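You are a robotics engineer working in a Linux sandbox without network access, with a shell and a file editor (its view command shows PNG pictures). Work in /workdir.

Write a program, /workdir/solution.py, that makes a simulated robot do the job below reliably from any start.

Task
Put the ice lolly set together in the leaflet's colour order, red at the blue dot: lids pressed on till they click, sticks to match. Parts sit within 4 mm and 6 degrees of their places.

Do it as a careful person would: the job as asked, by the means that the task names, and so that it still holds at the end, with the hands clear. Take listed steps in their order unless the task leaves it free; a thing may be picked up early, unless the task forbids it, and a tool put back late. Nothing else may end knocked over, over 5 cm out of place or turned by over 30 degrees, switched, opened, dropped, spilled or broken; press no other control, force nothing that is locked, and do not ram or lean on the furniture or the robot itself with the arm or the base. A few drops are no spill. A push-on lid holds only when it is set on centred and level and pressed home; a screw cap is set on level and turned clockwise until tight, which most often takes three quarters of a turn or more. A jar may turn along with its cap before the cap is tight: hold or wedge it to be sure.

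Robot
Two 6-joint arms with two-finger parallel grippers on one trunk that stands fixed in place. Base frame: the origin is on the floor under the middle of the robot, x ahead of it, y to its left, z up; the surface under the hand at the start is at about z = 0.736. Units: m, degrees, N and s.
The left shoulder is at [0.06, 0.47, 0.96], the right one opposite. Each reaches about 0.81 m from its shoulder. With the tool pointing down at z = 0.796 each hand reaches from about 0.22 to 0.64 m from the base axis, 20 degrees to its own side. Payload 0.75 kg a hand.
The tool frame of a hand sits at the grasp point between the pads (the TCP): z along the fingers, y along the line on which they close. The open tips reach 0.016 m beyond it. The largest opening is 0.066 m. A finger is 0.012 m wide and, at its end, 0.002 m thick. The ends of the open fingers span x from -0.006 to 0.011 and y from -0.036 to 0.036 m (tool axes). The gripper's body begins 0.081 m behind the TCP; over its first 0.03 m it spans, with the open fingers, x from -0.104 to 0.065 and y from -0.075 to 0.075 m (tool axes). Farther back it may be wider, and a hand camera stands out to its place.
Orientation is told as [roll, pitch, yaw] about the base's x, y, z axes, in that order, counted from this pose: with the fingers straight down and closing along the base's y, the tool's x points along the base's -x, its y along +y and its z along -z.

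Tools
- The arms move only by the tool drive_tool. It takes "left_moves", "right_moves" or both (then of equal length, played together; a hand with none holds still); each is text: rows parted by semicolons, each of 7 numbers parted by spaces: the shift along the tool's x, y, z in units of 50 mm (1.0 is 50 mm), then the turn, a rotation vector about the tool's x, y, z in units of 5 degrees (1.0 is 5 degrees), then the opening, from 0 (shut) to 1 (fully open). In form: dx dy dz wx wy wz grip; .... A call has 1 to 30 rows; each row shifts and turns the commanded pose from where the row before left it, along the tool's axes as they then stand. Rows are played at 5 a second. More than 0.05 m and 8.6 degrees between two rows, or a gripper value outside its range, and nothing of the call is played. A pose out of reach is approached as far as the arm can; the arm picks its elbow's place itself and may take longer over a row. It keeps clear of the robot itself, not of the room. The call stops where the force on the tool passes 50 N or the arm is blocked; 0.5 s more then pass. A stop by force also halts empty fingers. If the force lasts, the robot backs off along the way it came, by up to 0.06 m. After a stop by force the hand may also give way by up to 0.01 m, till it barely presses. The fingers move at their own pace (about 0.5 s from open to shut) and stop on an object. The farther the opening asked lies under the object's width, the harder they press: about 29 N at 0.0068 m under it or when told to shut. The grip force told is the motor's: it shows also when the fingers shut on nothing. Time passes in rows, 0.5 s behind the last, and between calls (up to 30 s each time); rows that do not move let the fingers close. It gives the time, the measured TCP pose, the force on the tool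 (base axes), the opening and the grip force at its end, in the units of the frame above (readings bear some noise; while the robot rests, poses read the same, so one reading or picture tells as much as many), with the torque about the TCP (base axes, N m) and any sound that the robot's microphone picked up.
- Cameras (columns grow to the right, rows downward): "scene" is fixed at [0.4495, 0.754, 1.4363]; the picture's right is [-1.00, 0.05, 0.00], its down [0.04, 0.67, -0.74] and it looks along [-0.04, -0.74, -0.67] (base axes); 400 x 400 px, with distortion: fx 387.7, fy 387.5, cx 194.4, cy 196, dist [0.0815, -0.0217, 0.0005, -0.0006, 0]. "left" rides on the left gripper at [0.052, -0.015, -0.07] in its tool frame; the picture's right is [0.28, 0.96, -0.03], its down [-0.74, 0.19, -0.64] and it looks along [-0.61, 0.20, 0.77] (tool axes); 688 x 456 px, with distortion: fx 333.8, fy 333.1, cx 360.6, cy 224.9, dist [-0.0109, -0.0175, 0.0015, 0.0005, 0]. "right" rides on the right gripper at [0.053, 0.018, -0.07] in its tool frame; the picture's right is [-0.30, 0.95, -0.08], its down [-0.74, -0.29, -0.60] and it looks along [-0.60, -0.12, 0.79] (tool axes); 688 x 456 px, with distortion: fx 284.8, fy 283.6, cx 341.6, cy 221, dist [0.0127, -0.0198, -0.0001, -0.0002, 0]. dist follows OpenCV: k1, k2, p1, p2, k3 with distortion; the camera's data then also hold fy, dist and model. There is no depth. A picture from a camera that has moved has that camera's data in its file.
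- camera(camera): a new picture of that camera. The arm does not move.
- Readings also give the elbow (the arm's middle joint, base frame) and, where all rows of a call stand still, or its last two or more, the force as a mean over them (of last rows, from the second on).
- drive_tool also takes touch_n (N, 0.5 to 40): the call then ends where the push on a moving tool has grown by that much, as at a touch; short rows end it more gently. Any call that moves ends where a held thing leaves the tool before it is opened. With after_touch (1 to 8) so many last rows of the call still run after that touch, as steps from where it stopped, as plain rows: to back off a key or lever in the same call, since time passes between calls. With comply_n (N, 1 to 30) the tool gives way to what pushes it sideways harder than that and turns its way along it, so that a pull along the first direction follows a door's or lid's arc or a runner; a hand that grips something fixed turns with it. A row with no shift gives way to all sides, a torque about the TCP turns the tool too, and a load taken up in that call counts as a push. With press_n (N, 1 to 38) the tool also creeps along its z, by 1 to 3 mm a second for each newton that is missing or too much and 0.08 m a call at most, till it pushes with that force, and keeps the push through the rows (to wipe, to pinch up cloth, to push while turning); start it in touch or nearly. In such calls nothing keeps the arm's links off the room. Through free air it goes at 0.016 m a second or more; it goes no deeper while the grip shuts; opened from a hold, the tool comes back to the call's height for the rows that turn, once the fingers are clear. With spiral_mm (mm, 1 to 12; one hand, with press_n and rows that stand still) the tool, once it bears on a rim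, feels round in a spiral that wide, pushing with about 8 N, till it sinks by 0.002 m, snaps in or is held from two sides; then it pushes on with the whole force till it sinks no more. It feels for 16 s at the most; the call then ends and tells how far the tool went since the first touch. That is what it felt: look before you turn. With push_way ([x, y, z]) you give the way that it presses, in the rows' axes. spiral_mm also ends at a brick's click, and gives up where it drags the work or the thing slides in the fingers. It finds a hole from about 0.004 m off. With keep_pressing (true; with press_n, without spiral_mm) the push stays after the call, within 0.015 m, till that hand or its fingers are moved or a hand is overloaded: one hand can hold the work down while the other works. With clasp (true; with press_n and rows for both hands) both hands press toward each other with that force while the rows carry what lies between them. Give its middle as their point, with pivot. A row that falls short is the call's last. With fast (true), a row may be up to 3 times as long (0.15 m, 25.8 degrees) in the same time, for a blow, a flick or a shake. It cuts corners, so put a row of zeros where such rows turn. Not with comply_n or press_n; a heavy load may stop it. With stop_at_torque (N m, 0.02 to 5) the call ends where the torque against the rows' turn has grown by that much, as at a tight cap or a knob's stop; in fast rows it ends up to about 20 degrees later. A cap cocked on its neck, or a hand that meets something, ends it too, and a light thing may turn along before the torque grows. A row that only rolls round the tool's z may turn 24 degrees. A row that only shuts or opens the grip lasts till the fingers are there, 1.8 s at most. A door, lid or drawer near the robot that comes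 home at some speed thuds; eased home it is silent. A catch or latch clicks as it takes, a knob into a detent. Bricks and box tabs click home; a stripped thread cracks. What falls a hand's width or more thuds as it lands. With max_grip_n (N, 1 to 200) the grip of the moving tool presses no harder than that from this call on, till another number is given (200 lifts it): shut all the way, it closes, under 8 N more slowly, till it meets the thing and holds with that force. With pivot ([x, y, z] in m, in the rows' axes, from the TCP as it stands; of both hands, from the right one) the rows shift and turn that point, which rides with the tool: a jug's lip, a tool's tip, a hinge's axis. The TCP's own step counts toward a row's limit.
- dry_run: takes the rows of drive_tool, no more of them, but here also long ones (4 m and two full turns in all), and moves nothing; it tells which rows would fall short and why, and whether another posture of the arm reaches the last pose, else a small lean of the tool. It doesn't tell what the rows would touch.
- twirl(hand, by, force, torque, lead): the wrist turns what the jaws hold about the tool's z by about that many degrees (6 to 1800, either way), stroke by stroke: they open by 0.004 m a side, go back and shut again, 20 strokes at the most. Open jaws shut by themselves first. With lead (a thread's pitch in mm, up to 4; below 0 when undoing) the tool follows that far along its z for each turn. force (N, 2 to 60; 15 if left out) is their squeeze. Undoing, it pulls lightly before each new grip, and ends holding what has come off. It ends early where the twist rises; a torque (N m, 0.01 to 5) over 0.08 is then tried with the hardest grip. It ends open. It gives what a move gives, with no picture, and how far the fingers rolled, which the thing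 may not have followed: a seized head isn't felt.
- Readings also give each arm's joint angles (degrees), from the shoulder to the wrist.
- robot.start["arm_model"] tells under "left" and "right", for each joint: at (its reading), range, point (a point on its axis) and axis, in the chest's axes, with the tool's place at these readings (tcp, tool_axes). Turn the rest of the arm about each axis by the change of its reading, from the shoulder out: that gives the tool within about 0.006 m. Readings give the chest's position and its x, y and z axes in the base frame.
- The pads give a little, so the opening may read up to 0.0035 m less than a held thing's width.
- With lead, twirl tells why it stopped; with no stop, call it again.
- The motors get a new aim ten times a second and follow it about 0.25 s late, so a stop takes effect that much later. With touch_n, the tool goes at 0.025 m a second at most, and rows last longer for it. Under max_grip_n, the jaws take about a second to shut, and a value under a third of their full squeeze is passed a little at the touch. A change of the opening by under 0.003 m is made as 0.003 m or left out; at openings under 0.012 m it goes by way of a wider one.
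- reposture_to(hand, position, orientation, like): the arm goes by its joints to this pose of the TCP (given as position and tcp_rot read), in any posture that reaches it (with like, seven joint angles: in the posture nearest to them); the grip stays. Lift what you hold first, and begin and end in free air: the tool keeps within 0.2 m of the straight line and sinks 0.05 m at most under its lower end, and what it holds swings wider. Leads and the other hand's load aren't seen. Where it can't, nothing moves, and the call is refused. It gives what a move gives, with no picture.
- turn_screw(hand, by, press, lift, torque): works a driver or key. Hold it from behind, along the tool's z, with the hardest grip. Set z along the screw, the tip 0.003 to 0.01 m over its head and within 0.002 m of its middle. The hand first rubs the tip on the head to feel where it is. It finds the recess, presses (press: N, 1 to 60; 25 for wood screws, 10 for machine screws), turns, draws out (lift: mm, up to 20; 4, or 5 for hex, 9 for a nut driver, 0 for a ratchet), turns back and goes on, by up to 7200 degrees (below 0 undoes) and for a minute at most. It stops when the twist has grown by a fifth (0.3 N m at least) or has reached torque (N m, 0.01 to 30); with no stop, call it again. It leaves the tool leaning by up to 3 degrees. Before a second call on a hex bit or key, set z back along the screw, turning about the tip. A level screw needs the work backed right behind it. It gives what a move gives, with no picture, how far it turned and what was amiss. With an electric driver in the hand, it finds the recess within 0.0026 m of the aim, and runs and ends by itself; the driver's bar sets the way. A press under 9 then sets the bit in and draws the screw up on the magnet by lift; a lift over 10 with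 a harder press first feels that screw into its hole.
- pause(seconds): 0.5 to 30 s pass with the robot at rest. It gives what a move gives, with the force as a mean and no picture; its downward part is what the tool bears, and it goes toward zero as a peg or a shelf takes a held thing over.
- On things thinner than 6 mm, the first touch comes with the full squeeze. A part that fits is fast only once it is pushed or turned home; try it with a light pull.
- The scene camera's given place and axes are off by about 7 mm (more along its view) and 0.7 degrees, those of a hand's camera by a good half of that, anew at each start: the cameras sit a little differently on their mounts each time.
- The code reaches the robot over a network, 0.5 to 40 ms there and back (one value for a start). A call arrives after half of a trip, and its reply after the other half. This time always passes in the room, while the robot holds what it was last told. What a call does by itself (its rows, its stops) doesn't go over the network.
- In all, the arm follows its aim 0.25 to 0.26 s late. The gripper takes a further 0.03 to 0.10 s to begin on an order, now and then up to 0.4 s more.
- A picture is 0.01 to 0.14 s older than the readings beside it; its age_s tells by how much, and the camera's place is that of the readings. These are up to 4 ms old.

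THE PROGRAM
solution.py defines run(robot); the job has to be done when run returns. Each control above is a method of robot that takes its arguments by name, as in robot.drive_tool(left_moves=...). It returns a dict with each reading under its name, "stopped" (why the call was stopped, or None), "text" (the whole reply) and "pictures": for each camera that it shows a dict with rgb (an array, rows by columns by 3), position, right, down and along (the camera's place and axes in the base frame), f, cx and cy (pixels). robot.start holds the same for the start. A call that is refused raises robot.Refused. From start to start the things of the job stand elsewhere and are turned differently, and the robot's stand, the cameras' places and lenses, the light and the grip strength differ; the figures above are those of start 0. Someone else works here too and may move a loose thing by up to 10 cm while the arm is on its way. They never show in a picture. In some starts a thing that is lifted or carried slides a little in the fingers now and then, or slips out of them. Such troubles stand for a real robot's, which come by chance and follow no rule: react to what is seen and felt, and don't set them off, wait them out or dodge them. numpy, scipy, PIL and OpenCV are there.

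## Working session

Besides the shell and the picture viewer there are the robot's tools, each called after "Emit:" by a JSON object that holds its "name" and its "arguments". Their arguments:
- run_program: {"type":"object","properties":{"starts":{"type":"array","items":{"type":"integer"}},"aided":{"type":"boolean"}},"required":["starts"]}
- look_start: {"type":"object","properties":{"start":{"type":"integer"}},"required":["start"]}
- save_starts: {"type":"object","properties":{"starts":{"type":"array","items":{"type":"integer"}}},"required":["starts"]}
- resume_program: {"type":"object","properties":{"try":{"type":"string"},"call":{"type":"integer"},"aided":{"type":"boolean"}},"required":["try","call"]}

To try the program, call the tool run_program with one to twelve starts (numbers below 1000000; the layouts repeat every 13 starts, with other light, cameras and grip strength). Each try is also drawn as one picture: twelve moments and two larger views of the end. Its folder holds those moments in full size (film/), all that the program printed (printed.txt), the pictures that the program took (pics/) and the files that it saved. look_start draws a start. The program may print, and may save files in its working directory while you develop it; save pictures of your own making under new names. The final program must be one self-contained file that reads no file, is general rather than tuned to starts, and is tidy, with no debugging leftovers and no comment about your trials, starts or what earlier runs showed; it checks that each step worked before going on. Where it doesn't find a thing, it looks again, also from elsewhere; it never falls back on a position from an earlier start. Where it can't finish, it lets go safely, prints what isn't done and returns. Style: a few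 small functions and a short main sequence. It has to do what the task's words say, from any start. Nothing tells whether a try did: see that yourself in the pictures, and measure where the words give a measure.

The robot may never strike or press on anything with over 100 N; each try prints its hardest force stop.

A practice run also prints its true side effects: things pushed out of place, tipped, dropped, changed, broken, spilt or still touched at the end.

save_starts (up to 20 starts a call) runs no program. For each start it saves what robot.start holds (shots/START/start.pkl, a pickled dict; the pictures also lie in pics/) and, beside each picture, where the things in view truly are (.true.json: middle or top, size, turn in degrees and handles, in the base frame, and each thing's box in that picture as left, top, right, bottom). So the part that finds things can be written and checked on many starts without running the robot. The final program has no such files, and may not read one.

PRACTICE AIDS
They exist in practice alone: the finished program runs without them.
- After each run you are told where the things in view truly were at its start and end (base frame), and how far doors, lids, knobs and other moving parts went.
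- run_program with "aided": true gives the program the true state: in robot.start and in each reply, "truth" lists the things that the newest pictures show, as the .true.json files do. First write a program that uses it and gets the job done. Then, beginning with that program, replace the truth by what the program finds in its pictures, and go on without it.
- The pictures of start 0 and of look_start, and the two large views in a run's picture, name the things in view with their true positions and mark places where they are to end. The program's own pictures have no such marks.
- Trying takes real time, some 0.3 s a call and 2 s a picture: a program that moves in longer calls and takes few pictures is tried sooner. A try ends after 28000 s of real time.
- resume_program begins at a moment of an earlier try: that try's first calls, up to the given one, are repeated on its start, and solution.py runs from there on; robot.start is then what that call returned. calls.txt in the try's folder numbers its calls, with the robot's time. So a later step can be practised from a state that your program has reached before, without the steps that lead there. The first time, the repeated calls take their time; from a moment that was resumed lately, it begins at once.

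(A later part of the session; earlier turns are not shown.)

View /workdir/tmp/m.png

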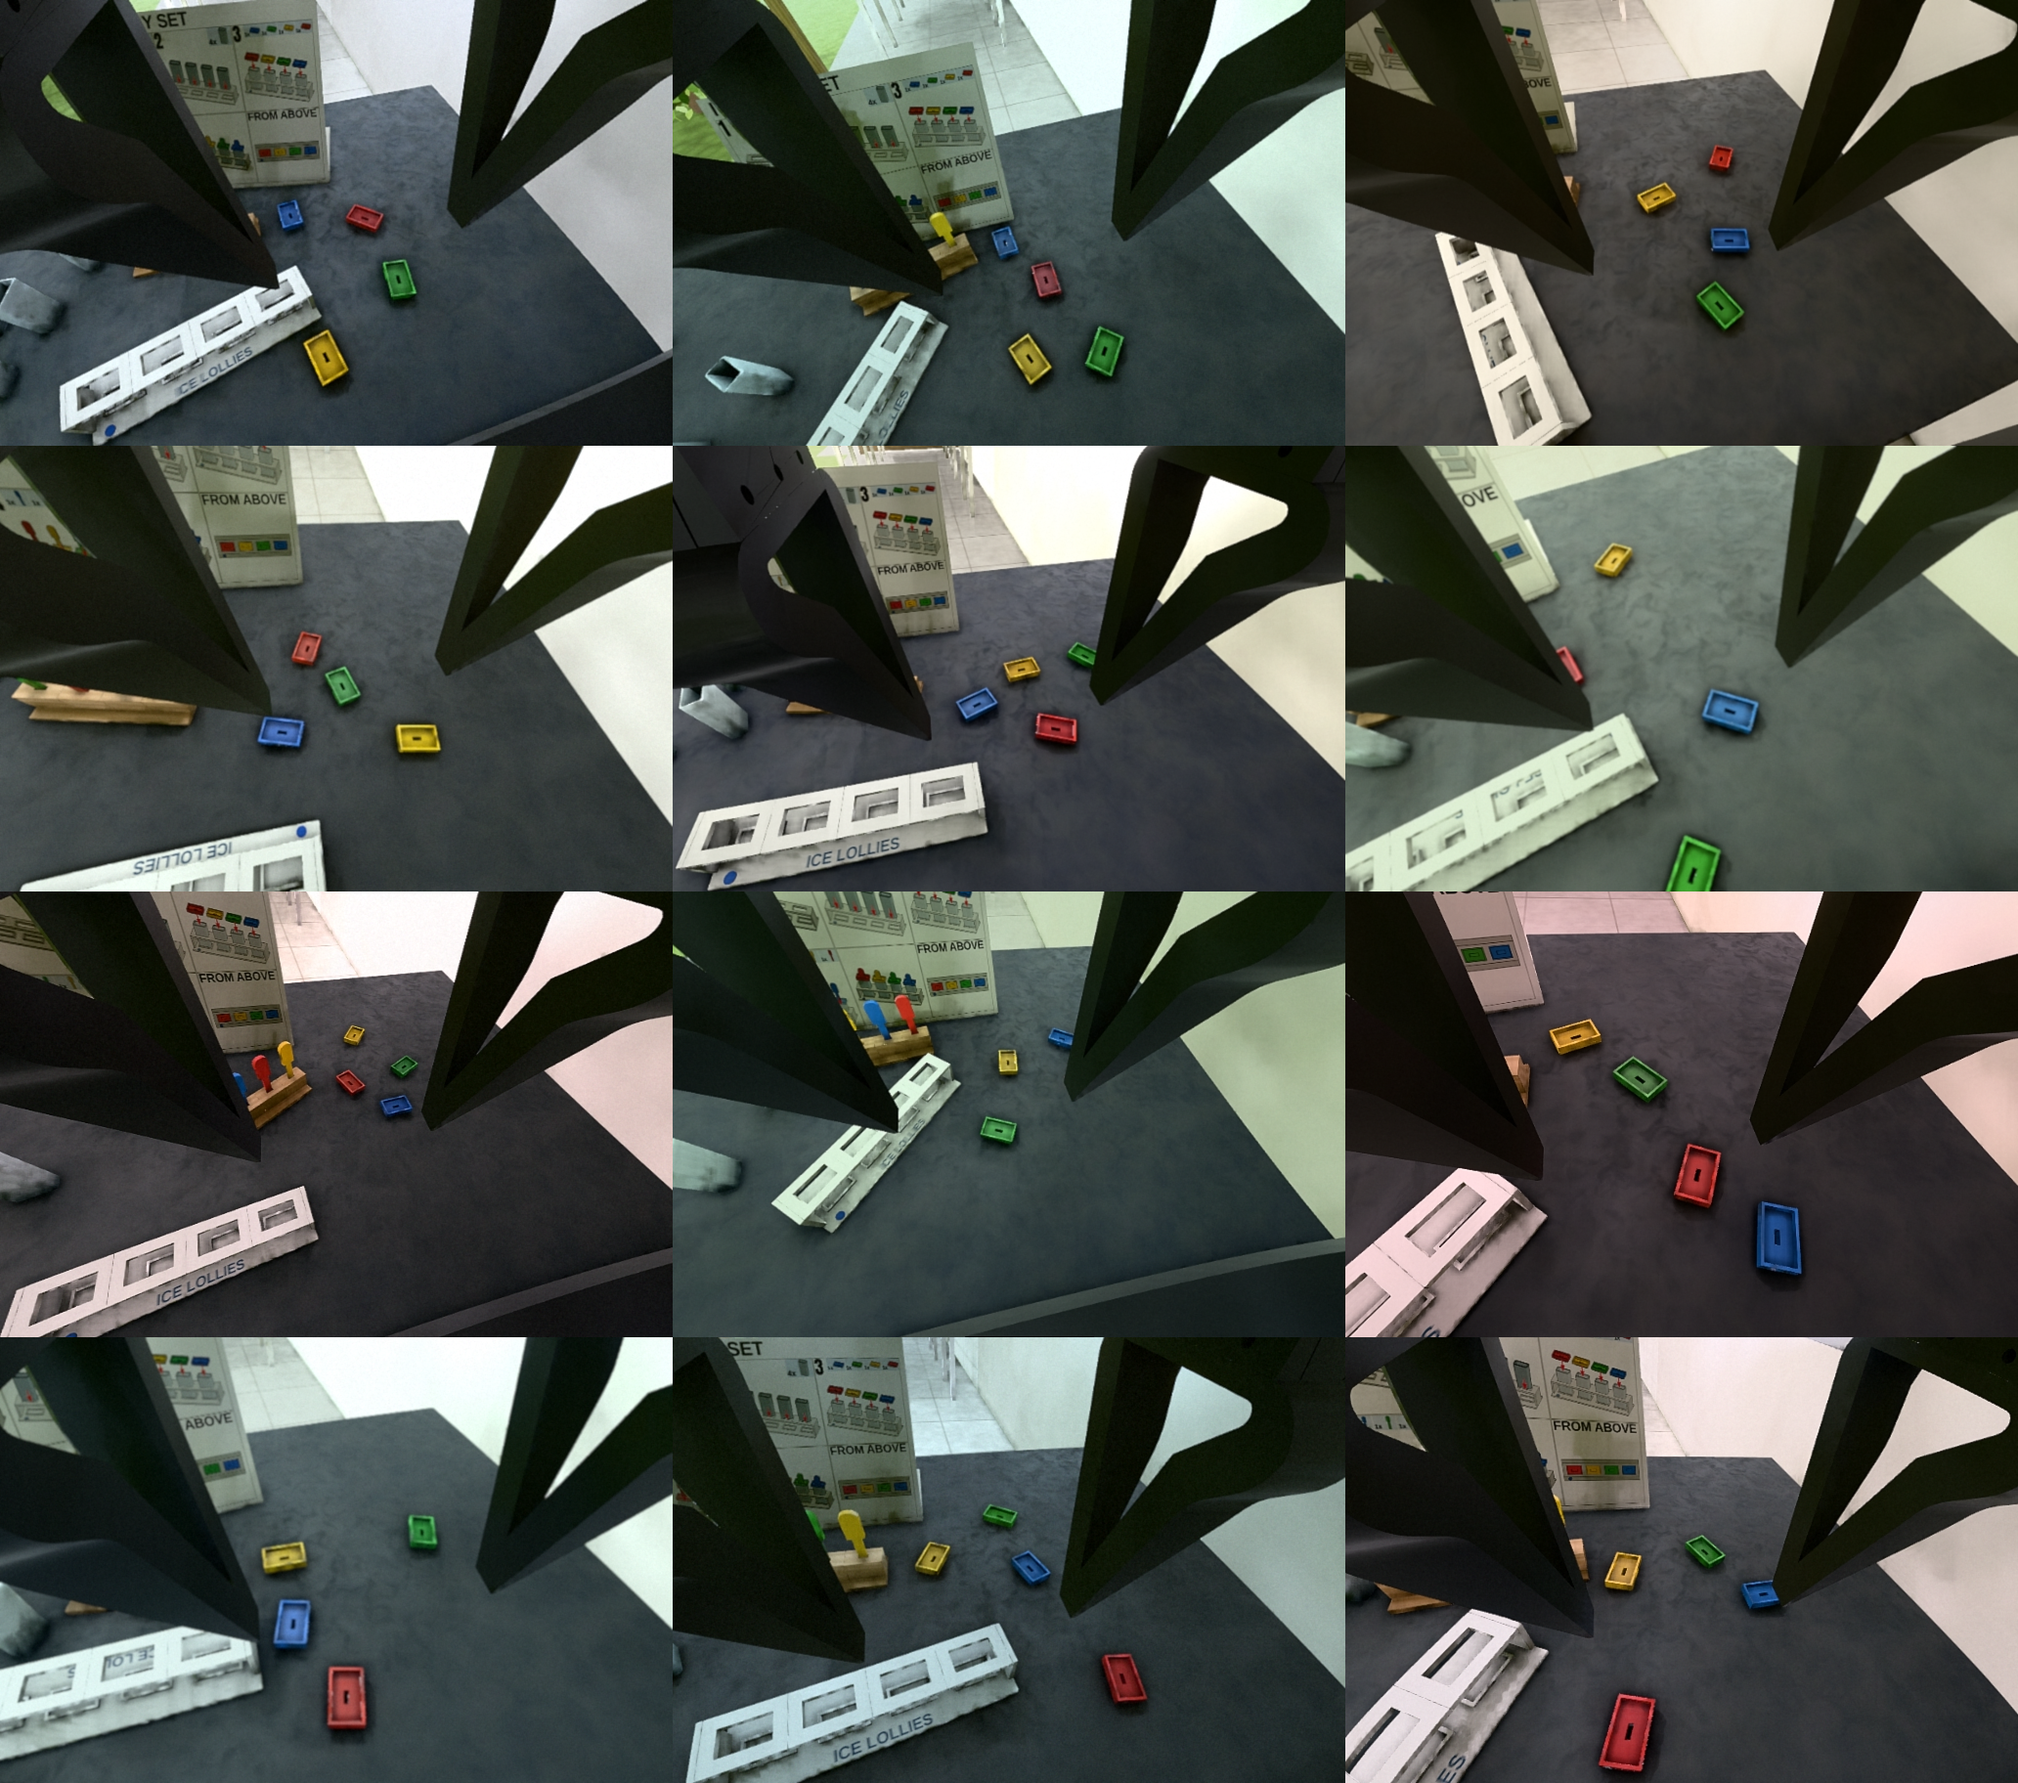

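View /workdir/tmp/m2.png

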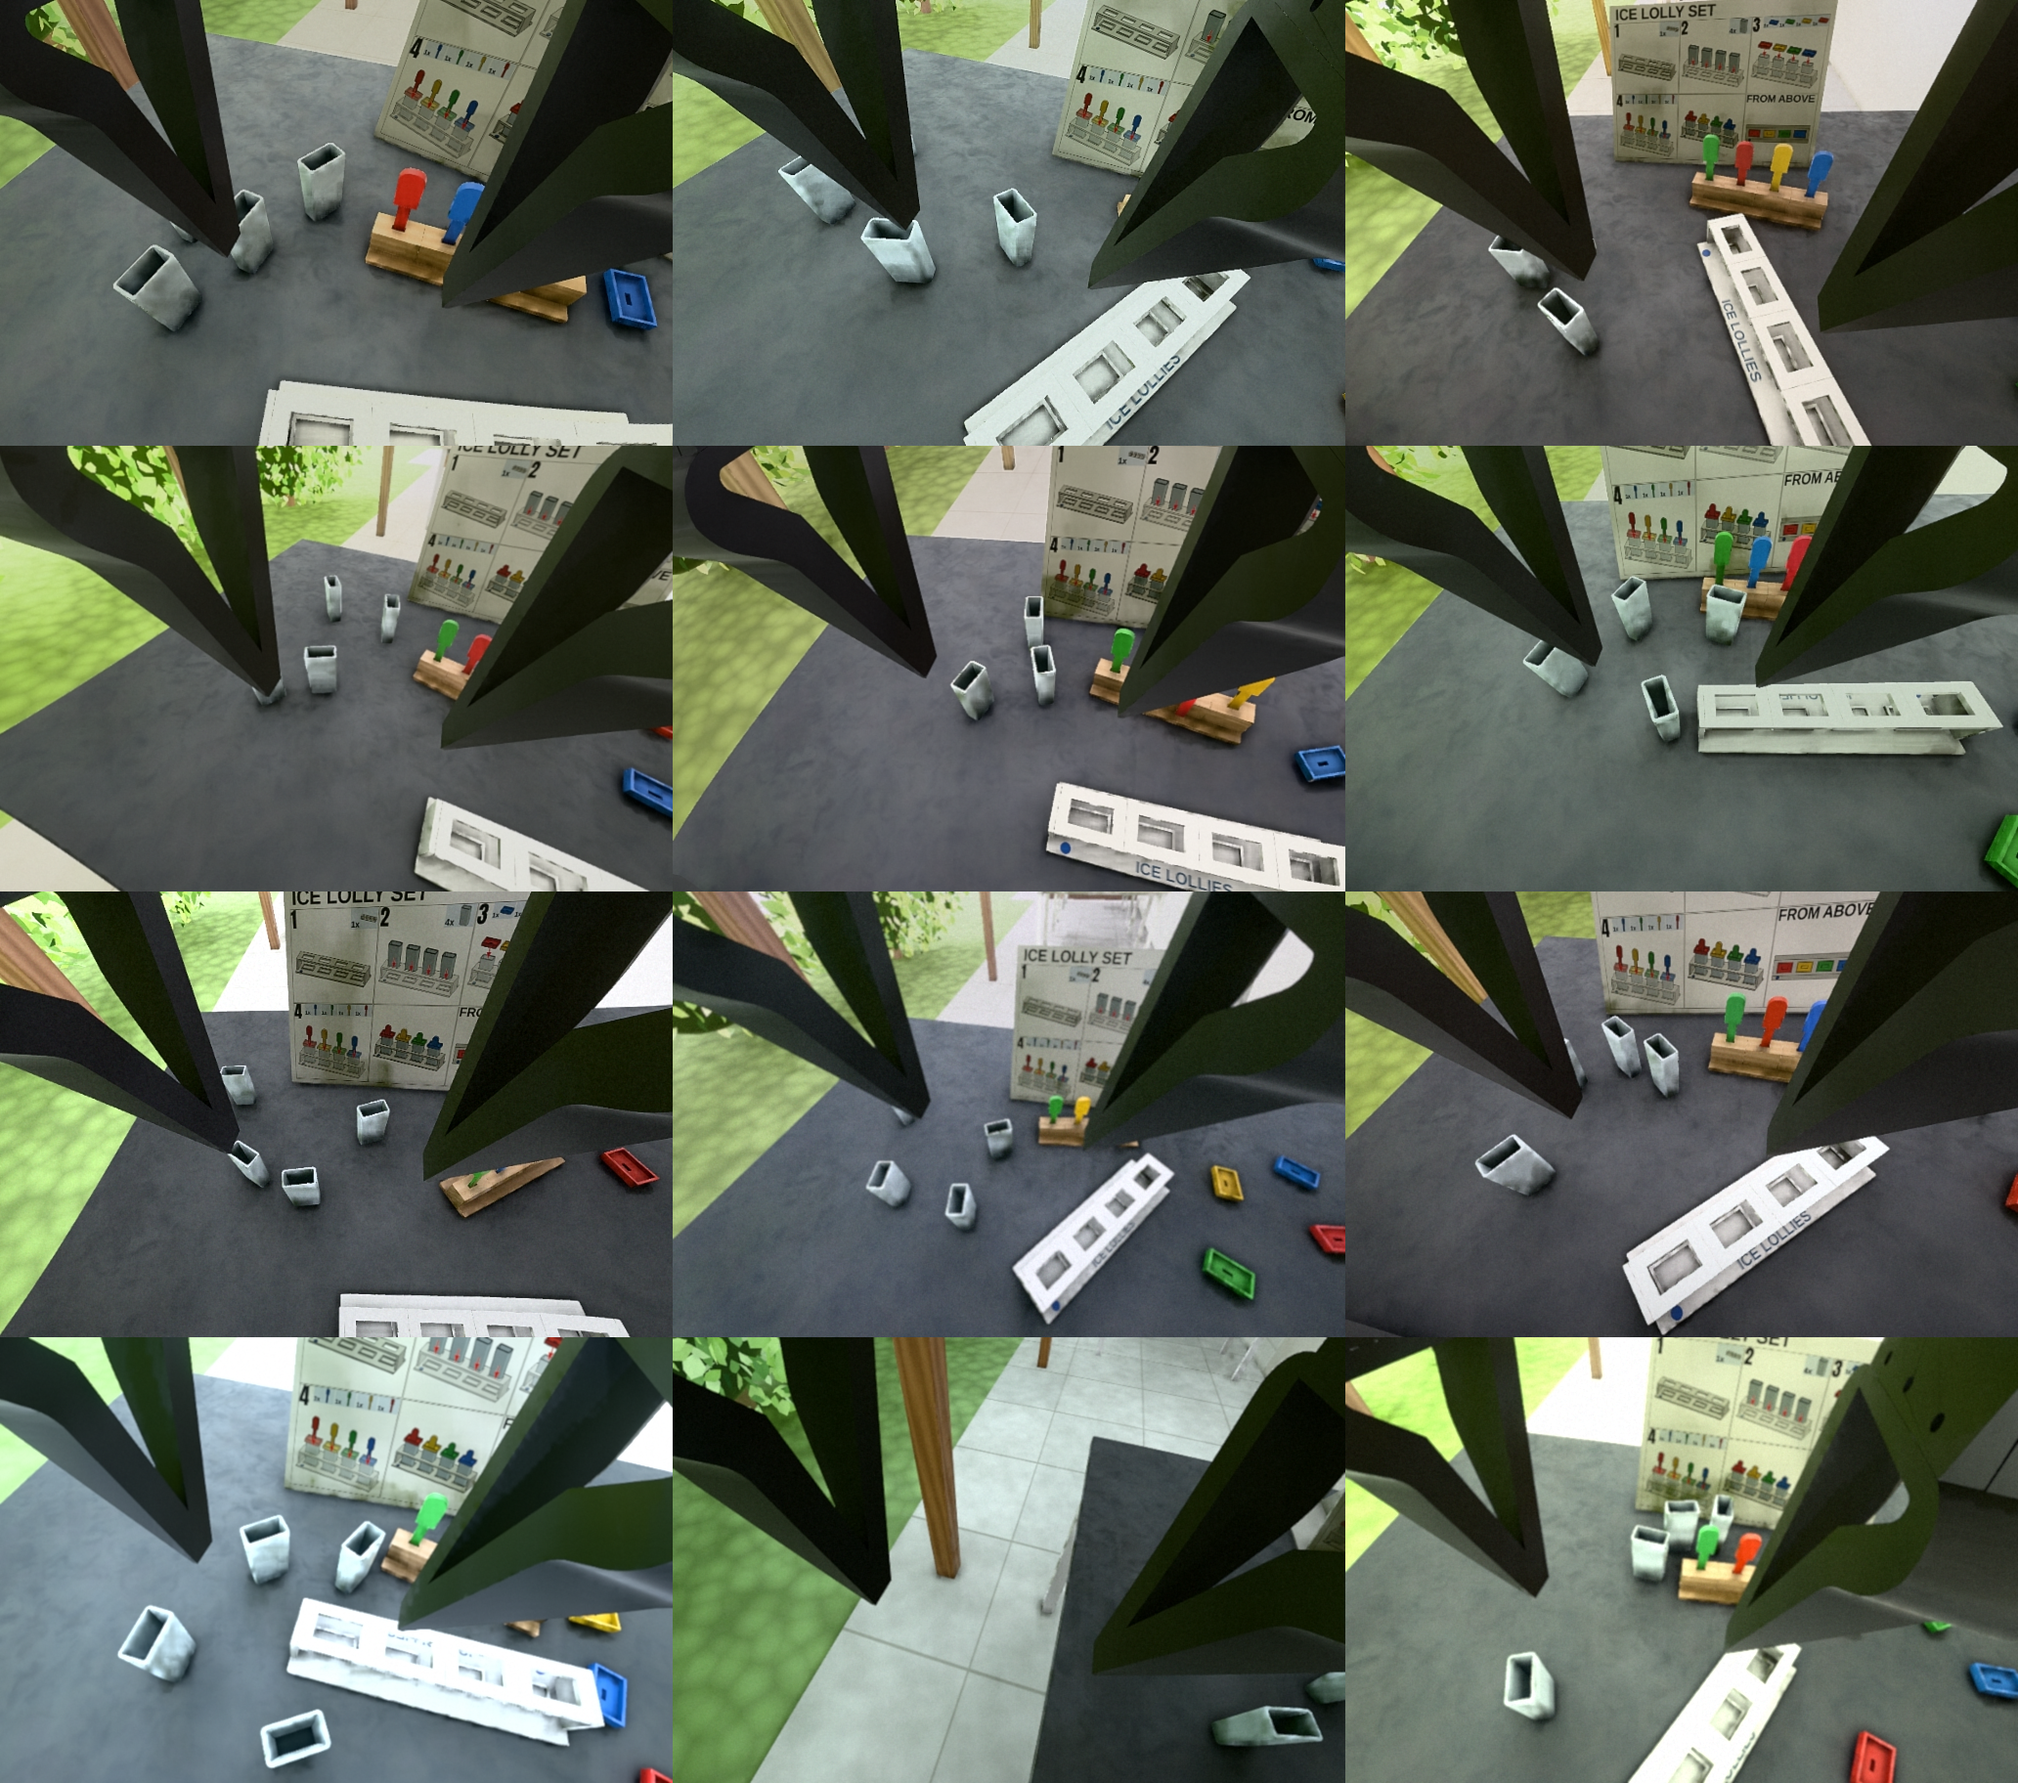

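```bash
cd /workdir
cat > explib.py <<'EOF'
import numpy as np, pickle, time
from scipy.spatial.transform import Rotation as Rot
R0=np.diag([-1.,1,-1])
def rot(r,p,y): return Rot.from_euler('xyz',[r,p,y],degrees=True).as_matrix()@R0
def rpy(R): return Rot.from_matrix(R@R0).as_euler('xyz',degrees=True)
LOG=[]
class Arm:
    def __init__(s,robot,side):
        s.r=robot; s.side=side; s.last=robot.start; s.grip=1.0
        s.p,s.R=s.pose()
    def pose(s):
        return np.array(s.last[s.side+'_position']),rot(*s.last[s.side+'_tcp_rot'])
    def go(s,p,R,grip=None,step=0.03,hold=0,**kw):
        if grip is not None: s.grip=grip
        p=np.array(p,float)
        d=p-s.p; w=Rot.from_matrix(s.R.T@R).as_rotvec()
        n=int(max(1,np.ceil(np.linalg.norm(d)/step),np.ceil(np.degrees(np.linalg.norm(w))/8)))
        rows=[];Rc=s.R
        for i in range(n):
            rows.append(list(Rc.T@d/n/0.05)+list(np.degrees(w)/n/5)+[s.grip])
            Rc=Rc@Rot.from_rotvec(w/n).as_matrix()
        rows+=[[0]*6+[s.grip]]*hold
        for k in range(0,len(rows),30):
            t0=time.time()
            s.last=s.r.drive_tool(**{s.side+'_moves':';'.join(' '.join('%.5f'%v for v in r) for r in rows[k:k+30])},**kw)
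        s.p,s.R=p,R
        q,Q=s.pose()
        print(s.side,'go',p.round(4),rpy(R).round(1),'err',((q-p)*1000).round(1),np.degrees(Rot.from_matrix(Q@R.T).as_rotvec()).round(1),'F',s.last[s.side+'_force'],'w',s.last[s.side+'_width'],s.last['stopped'],'t',s.last['t'],list(s.last.get('pictures',{})))
        return s.last
    def snap(s,name,cam=None):
        r=s.r.camera(camera=cam or s.side); s.last=r
        LOG.append((name,cam or s.side,r)); pickle.dump(LOG,open('log.pkl','wb'))
        return r
EOF
cat > body.py <<'EOF'
def run(robot):
    L=Arm(robot,'left');Rr=Arm(robot,'right')
    T=robot.start['truth']; print(T)
    r=L.go(L.p,L.R); print(r['text']); print(r.keys())
    for i in range(3): L.go(L.p,L.R)
    for i in range(4): L.go(L.p+[0.002,0,0],L.R)
    for i in range(4): L.go(L.p-[0.002,0,0],L.R)
    L.go([0.37,0.10,0.93],rot(0,30,0)); r=L.snap('stand1'); print(r['text']); print(r.keys())
    L.go([0.38,0.15,0.85],rot(0,30,14)); L.snap('stand2')
    L.go([0.33,0.15,0.83],rot(0,0,14)); L.snap('stand3')
    L.go([0.28,0.15,0.79],rot(0,-30,14)); L.snap('stand4')
    L.go([0.30,0.20,0.9],rot(0,0,0))
    L.go([0.395,0.359,0.87],rot(0,0,-9)); L.snap('mould1')
    L.go([0.395,0.359,0.87],rot(0,30,-9)); L.snap('mould2')
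    L.go([0.30,0.38,0.87],rot(0,-30,-9))
    L.go([0.32,0.38,0.80],rot(0,-40,-9)); L.snap('mould3')
    L.go([0.32,0.38,0.92],rot(0,0,-9))
    L.go([0.5,0.14,0.92],rot(0,0,0))
    L.go([0.48,0.14,0.82],rot(0,-35,0)); L.snap('stick1')
    L.go([0.52,0.14,0.91],rot(0,0,0)); L.snap('stick2')
    L.go([0.4,0.25,0.95],rot(0,0,0))
    Rr.go([0.376,-0.219,0.85],rot(0,0,-9)); Rr.snap('lid1')
    Rr.go([0.376,-0.219,0.78],rot(0,0,-9)); Rr.snap('lid2')
    Rr.go([0.376,-0.219,0.79],rot(0,30,-9)); Rr.snap('lid3')
    Rr.go([0.33,-0.219,0.79],rot(0,-35,-9)); Rr.snap('lid4')
EOF
cat explib.py body.py > solution.py
```

```text
(no output)
```

Emit:
{"name": "run_program", "arguments": {"starts": [0], "aided": true}}

```text
start 0: the program ran to its end; ended at 38 s after 43 calls; force stops 0; side effects: none; picture: runs/002_start0/film.png
truly, at the start (base frame, m): lolly stand middle [0.361, 0.069, 0.763], turned -76.0 degrees; lolly mould middle [0.496, 0.402, 0.782], turned -5.0 degrees; red lolly stick middle [0.548, 0.163, 0.802], turned -91.0 degrees; lolly mould middle [0.576, 0.262, 0.782], turned 148.0 degrees; yellow lolly stick middle [0.546, 0.057, 0.802], turned -91.0 degrees; lolly mould middle [0.395, 0.359, 0.782], turned -9.0 degrees; green lolly stick middle [0.545, 0.004, 0.802], turned -91.0 degrees; lolly mould middle [0.481, 0.313, 0.782], turned 172.0 degrees; blue lolly stick middle [0.547, 0.11, 0.802], turned -91.0 degrees; red drip lid middle [0.505, -0.21, 0.745], turned 46.0 degrees; yellow drip lid middle [0.301, -0.084, 0.745], turned -168.0 degrees; green drip lid middle [0.376, -0.219, 0.745], turned -9.0 degrees; blue drip lid middle [0.556, -0.083, 0.745], turned 3.0 degrees; stick holder middle [0.545, 0.083, 0.757], turned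 -91.0 degrees
truly, at the end (base frame, m): lolly stand middle [0.36, 0.069, 0.763], turned -76.0 degrees; lolly mould middle [0.496, 0.402, 0.782], turned -5.0 degrees; red lolly stick middle [0.548, 0.163, 0.802], turned -91.0 degrees; lolly mould middle [0.576, 0.262, 0.782], turned 148.0 degrees; yellow lolly stick middle [0.546, 0.057, 0.802], turned -91.0 degrees; lolly mould middle [0.395, 0.359, 0.782], turned -9.0 degrees; green lolly stick middle [0.545, 0.004, 0.802], turned -91.0 degrees; lolly mould middle [0.481, 0.313, 0.782], turned 172.0 degrees; blue lolly stick middle [0.547, 0.11, 0.802], turned -91.0 degrees; red drip lid middle [0.505, -0.21, 0.745], turned 46.0 degrees; green drip lid middle [0.376, -0.219, 0.745], turned -9.0 degrees; blue drip lid middle [0.556, -0.083, 0.745], turned 3.0 degrees; stick holder middle [0.545, 0.083, 0.757], turned -91.0 degrees
.1785 0.9958] [ 0.5  0.7 -0.2] err [ 0.5 -0.2 -2.2] [ 0.3  0.1 -0.1] F [3.6, -3.1, 1.1] w 0.066 None t 7.8 []
left go [0.3767 0.1785 0.9958] [ 0.5  0.7 -0.2] err [ 1.9  0.3 -4.3] [ 0.4  0.3 -0. ] F [4.7, -3.2, 0.8] w 0.066 None t 8.5 []
left go [0.37 0.1  0.93] [ 0. 30.  0.] err [ 0.3 -0.3  1.5] [ 0.1 -0.6 -0.3] F [-5.1, 4.6, -1.2] w 0.066 None t 9.8 []
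taken
dict_keys(['stopped', 'text', 'taken', 'truth', 'pictures'])
left go [0.38 0.15 0.85] [ 0. 30. 14.] err [ 0.1  2.7 -8.3] [ 0.9  0.6 -0.1] F [5.2, -4.4, -1.6] w 0.066 None t 11.1 []
left go [0.33 0.15 0.83] [ 0.  0. 14.] err [-0.3 -0.2 -6. ] [0.7 1.  0.1] F [3.4, -4.0, -1.0] w 0.066 None t 12.4 []
left go [0.28 0.15 0.79] [ -0. -30.  14.] err [15.2 -4.5 14.3] [-2.4 -1.2  2.2] F [2.8, 0.5, 12.8] w 0.066 None t 13.7 []
left go [0.3 0.2 0.9] [0. 0. 0.] err [-1.1  0.7 -8.2] [1.  0.3 0.1] F [-0.7, 0.9, -2.5] w 0.066 None t 15.2 []
left go [0.395 0.359 0.87 ] [ 0.  0. -9.] err [-3.8  0.  -0.1] [-0.5  0.2  0.3] F [-2.7, 0.6, 1.1] w 0.066 None t 17.1 []
left go [0.395 0.359 0.87 ] [-0. 30. -9.] err [-1.3 -2.7  0.3] [-0.3  0.  -0.3] F [-2.8, 0.9, -0.1] w 0.066 None t 18.6 []
left go [0.3  0.38 0.87] [  0. -30.  -9.] err [ 1.2 -2.  -0.7] [-0.5  0.1  0.7] F [2.2, -1.4, 0.4] w 0.066 None t 20.9 []
left go [0.32 0.38 0.8 ] [ -0. -40.  -9.] err [ 2.4 -3.5  3.3] [-0.6 -0.2  0.3] F [1.2, -0.6, 1.5] w 0.066 None t 22.5 []
left go [0.32 0.38 0.92] [ 0.  0. -9.] err [ -4.1  -2.2 -94.9] [ -4.8 -30.1  -0.4] F [-0.6, -0.6, -1.1] w 0.066 None t 23.8 []
left go [0.5  0.14 0.92] [0. 0. 0.] err [-31.2   6.6  18.8] [ -5.  -30.5   0.1] F [-3.2, 2.7, -0.3] w 0.066 None t 26.3 []
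left go [0.48 0.14 0.82] [  0. -35.   0.] err [25.7 -3.8 26.6] [ -5.8 -30.5   0.8] F [0.7, -0.1, 2.3] w 0.066 None t 27.8 []
left go [0.52 0.14 0.91] [0. 0. 0.] err [-30.1   6.3  15.2] [ -3.9 -29.7  -0.3] F [0.4, -0.6, -2.1] w 0.066 None t 29.4 []
left go [0.4  0.25 0.95] [0. 0. 0.] err [-27.7   1.2 -49.8] [ -4.7 -30.2   0.1] F [2.4, -2.2, -0.2] w 0.066 None t 31.1 []
right go [ 0.376 -0.219  0.85 ] [ 0.  0. -9.] err [1.2 4.  5. ] [ 0.6 -0.3  0.2] F [0.8, 0.7, 1.7] w 0.066 None t 33.6 []
right go [ 0.376 -0.219  0.78 ] [ 0.  0. -9.] err [1.9 4.4 4.3] [ 0.7 -0.   0.1] F [1.0, 0.1, 1.7] w 0.066 None t 34.7 []
right go [ 0.376 -0.219  0.79 ] [-0. 30. -9.] err [-1.   1.8  2. ] [ 0.3 -0.3 -0.2] F [-3.9, -2.3, 1.8] w 0.066 None t 36.1 []
right go [ 0.33  -0.219  0.79 ] [  0. -35.  -9.] err [1.8 3.2 1.8] [ 0.8  0.6 -0.3] F [1.1, 1.2, -0.3] w 0.066 None t 38.4 []
```

```bash
cd /workdir; ls runs/002_start0 runs/002_start0/*/ | head -80; cat runs/002_start0/printed.txt | cut -c1-900 | sed -n 2,45p; cat runs/002_start0/calls.txt | cut -c1-200 | sed -n 18,32p
```

```text
runs/002_start0:
calls.txt
film
film.png
log.pkl
pics
printed.txt
solution.py

runs/002_start0/film/:
00_0s.png
01_6s.png
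02_6s.png
03_11s.png
04_17s.png
05_17s.png
06_23s.png
07_23s.png
08_28s.png
09_34s.png
10_34s.png
11_38s.png

runs/002_start0/pics/:
000_left.json
000_left.png
000_right.json
000_right.png
000_scene.json
000_scene.png
015_left.json
015_left.png
018_left.json
018_left.png
020_left.json
020_left.png
022_left.json
022_left.png
026_left.json
026_left.png
028_left.json
028_left.png
032_left.json
032_left.png
037_left.json
037_left.png
039_left.json
039_left.png
043_right.json
043_right.png
045_right.json
045_right.png
047_right.json
047_right.png
049_right.json
049_right.png
left go [0.3767 0.1785 0.9958] [ 0.5  0.7 -0.2] err [0.3 0.5 0. ] [ 0.1 -0.1 -0. ] F [-0.6, -0.2, 0.3] w 0.066 None t 0.7 []
t: 0.7
left_position: [0.377, 0.179, 0.9958]
left_tcp_rot: [0.6, 0.6, -0.2]
left_force: [-0.6, -0.2, 0.3]
left_mean force: [-0.38, 0.46, -0.19]
left_ft_torque: [-0.11, 0.01, -0.04]
left_width: 0.066
left_finger_force: 0.1
left_joint angles: [42.6, 15.1, 0.0, 82.2, 0.0, 83.5, 42.3]
left_elbow: [0.1599, 0.3781, 1.2339]
right_position: [0.2636, -0.1174, 1.0743]
right_tcp_rot: [-0.8, 0.4, 0.2]
right_force: [0.4, 0.1, 0.3]
right_mean force: [0.14, 0.22, -0.02]
right_ft_torque: [-0.03, 0.04, -0.01]
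right_width: 0.066
right_finger_force: 0.2
right_joint angles: [60.0, 10.2, 0.0, 74.3, 0.0, 96.5, 59.7]
right_elbow: [0.116, -0.3731, 1.245]
left joints allow a turn about the tool's z of: [210.0, -130.0]
chest position: [-0.0, 0.0, 0.96]
chest axes: [[1.0, 0.0, 0.0], [0.0, 1.0, 0.0], [0.0, 0.0, 1.0]]
dict_keys(['stopped', 'text', 't', 'left_position', 'left_tcp_rot', 'left_force', 'left_mean force', 'left_ft_torque', 'left_width', 'left_finger_force', 'left_joint angles', 'left_elbow', 'right_position', 'right_tcp_rot', 'right_force', 'right_mean force', 'right_ft_torque', 'right_width', 'right_finger_force', 'right_joint angles', 'right_elbow', "left joints allow a turn about the tool's z of", 'chest position', 'chest axes', 'truth', 'pictures'])
left go [0.3767 0.1785 0.9958] [ 0.5  0.7 -0.2] err [0.3 0.5 0. ] [ 0.1 -0.1 -0. ] F [-0.1, 1.8, -0.9] w 0.066 None t 1.4 []
left go [0.3767 0.1785 0.9958] [ 0.5  0.7 -0.2] err [0.3 0.5 0. ] [ 0.1 -0.1 -0. ] F [-0.5, 0.0, -0.9] w 0.066 None t 2.1 []
left go [0.3767 0.1785 0.9958] [ 0.5  0.7 -0.2] err [0.3 0.5 0. ] [ 0.1 -0.1 -0. ] F [-0.3, 1.1, -0.2] w 0.066 None t 2.8 []
left go [0.3787 0.1785 0.9958] [ 0.5  0.7 -0.2] err [-1.7  0.7  0. ] [ 0.1 -0.1 -0. ] F [-3.2, 2.5, -2.5] w 0.066 None t 3.5 []
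left go [0.3807 0.1785 0.9958] [ 0.5  0.7 -0.2] err [-2.7  0.2  1.5] [-0.  -0.2 -0.1] F [-3.7, 2.5, -1.9] w 0.066 None t 4.2 []
left go [0.3827 0.1785 0.9958] [ 0.5  0.7 -0.2] err [-2.9  0.   1.5] [-0.  -0.2 -0. ] F [-4.0, 2.9, -1.6] w 0.066 None t 5.0 []
left go [0.3847 0.1785 0.9958] [ 0.5  0.7 -0.2] err [-3.1  0.2  0.8] [ 0.1 -0.1 -0. ] F [-4.5, 3.0, -1.1] w 0.066 None t 5.7 []
left go [0.3827 0.1785 0.9958] [ 0.5  0.7 -0.2] err [-0.7  0.5  0.8] [ 0.1 -0.1 -0. ] F [-0.4, 1.2, 0.6] w 0.066 None t 6.3 []
left go [0.3807 0.1785 0.9958] [ 0.5  0.7 -0.2] err [1.  0.2 0.8] [ 0.1 -0.1 -0. ] F [2.8, -2.2, 1.2] w 0.066 None t 7.1 []
left go [0.3787 0.1785 0.9958] [ 0.5  0.7 -0.2] err [ 0.5 -0.2 -2.2] [ 0.3  0.1 -0.1] F [3.6, -3.1, 1.1] w 0.066 None t 7.8 []
left go [0.3767 0.1785 0.9958] [ 0.5  0.7 -0.2] err [ 1.9  0.3 -4.3] [ 0.4  0.3 -0. ] F [4.7, -3.2, 0.8] w 0.066 None t 8.5 []
left go [0.37 0.1  0.93] [ 0. 30.  0.] err [ 0.3 -0.3  1.5] [ 0.1 -0.6 -0.3] F [-5.1, 4.6, -1.2] w 0.066 None t 9.8 []
taken
dict_keys(['stopped', 'text', 'taken', 'truth', 'pictures'])
left go [0.38 0.15 0.85] [ 0. 30. 14.] err [ 0.1  2.7 -8.3] [ 0.9  0.6 -0.1] F [5.2, -4.4, -1.6] w 0.066 None t 11.1 []
left go [0.33 0.15 0.83] [ 0.  0. 14.] err [-0.3 -0.2 -6. ] [0.7 1.  0.1] F [3.4, -4.0, -1.0] w 0.066 None t 12.4 []
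left go [0.28 0.15 0.79] [ -0. -30.  14.] err [15.2 -4.5 14.3] [-2.4 -1.2  2.2] F [2.8, 0.5, 12.8] w 0.066 None t 13.7 []
left go [0.3 0.2 0.9] [0. 0. 0.] err [-1.1  0.7 -8.2] [1.  0.3 0.1] F [-0.7, 0.9, -2.5] w 0.066 None t 15.2 []
left go [0.395 0.359 0.87 ] [ 0.  0. -9.] err [-3.8  0.  -0.1] [-0.5  0.2  0.3] F [-2.7, 0.6, 1.1] w 0.066 None t 17.1 []
left go [0.395 0.359 0.87 ] [-0. 30. -9.] err [-1.3 -2.7  0.3] [-0.3  0.  -0.3] F [-2.8, 0.9, -0.1] w 0.066 None t 18.6 []
18 12.4 s camera
19 13.7 s drive_tool
20 13.7 s camera
21 15.2 s drive_tool
22 17.1 s drive_tool
23 17.1 s camera
24 18.6 s drive_tool
25 18.6 s camera
26 20.9 s drive_tool
27 22.5 s drive_tool
28 22.5 s camera
29 23.8 s drive_tool
30 26.3 s drive_tool
31 27.8 s drive_tool
32 27.8 s camera
```

```bash
cd /workdir; cat > mont.py <<'EOF'
import cv2,numpy as np,sys
def mont(ims,cols=2,out='tmp/m.png',scale=1):
    h=max(i.shape[0] for i in ims); w=max(i.shape[1] for i in ims)
    ims=[cv2.copyMakeBorder(i,0,h-i.shape[0],0,w-i.shape[1],cv2.BORDER_CONSTANT) for i in ims]
    while len(ims)%cols: ims.append(np.zeros_like(ims[0]))
    m=np.vstack([np.hstack(ims[i:i+cols]) for i in range(0,len(ims),cols)])
    if scale!=1: m=cv2.resize(m,None,fx=scale,fy=scale,interpolation=cv2.INTER_AREA if scale<1 else cv2.INTER_CUBIC)
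    cv2.imwrite(out,m)
if __name__=='__main__':
    d=sys.argv[1]; 
    import glob
    ims=[]
    for n in sys.argv[2].split(','):
        f=sorted(glob.glob(f'{d}/pics/{int(n):03d}_*.png'))[0]
        im=cv2.imread(f)
        if 'scene' not in f: im=im[::-1,::-1].copy()
        cv2.putText(im,n,(5,20),0,0.6,(255,0,255),2); ims.append(im)
    mont(ims,int(sys.argv[3]) if len(sys.argv)>3 else 2,scale=float(sys.argv[4]) if len(sys.argv)>4 else 1)
EOF
python3 mont.py runs/002_start0 15,18,20,22,26,28; cp tmp/m.png tmp/m2.png;  python3 mont.py runs/002_start0 32,37,39,45,47,49
```

```text
(no output)
```

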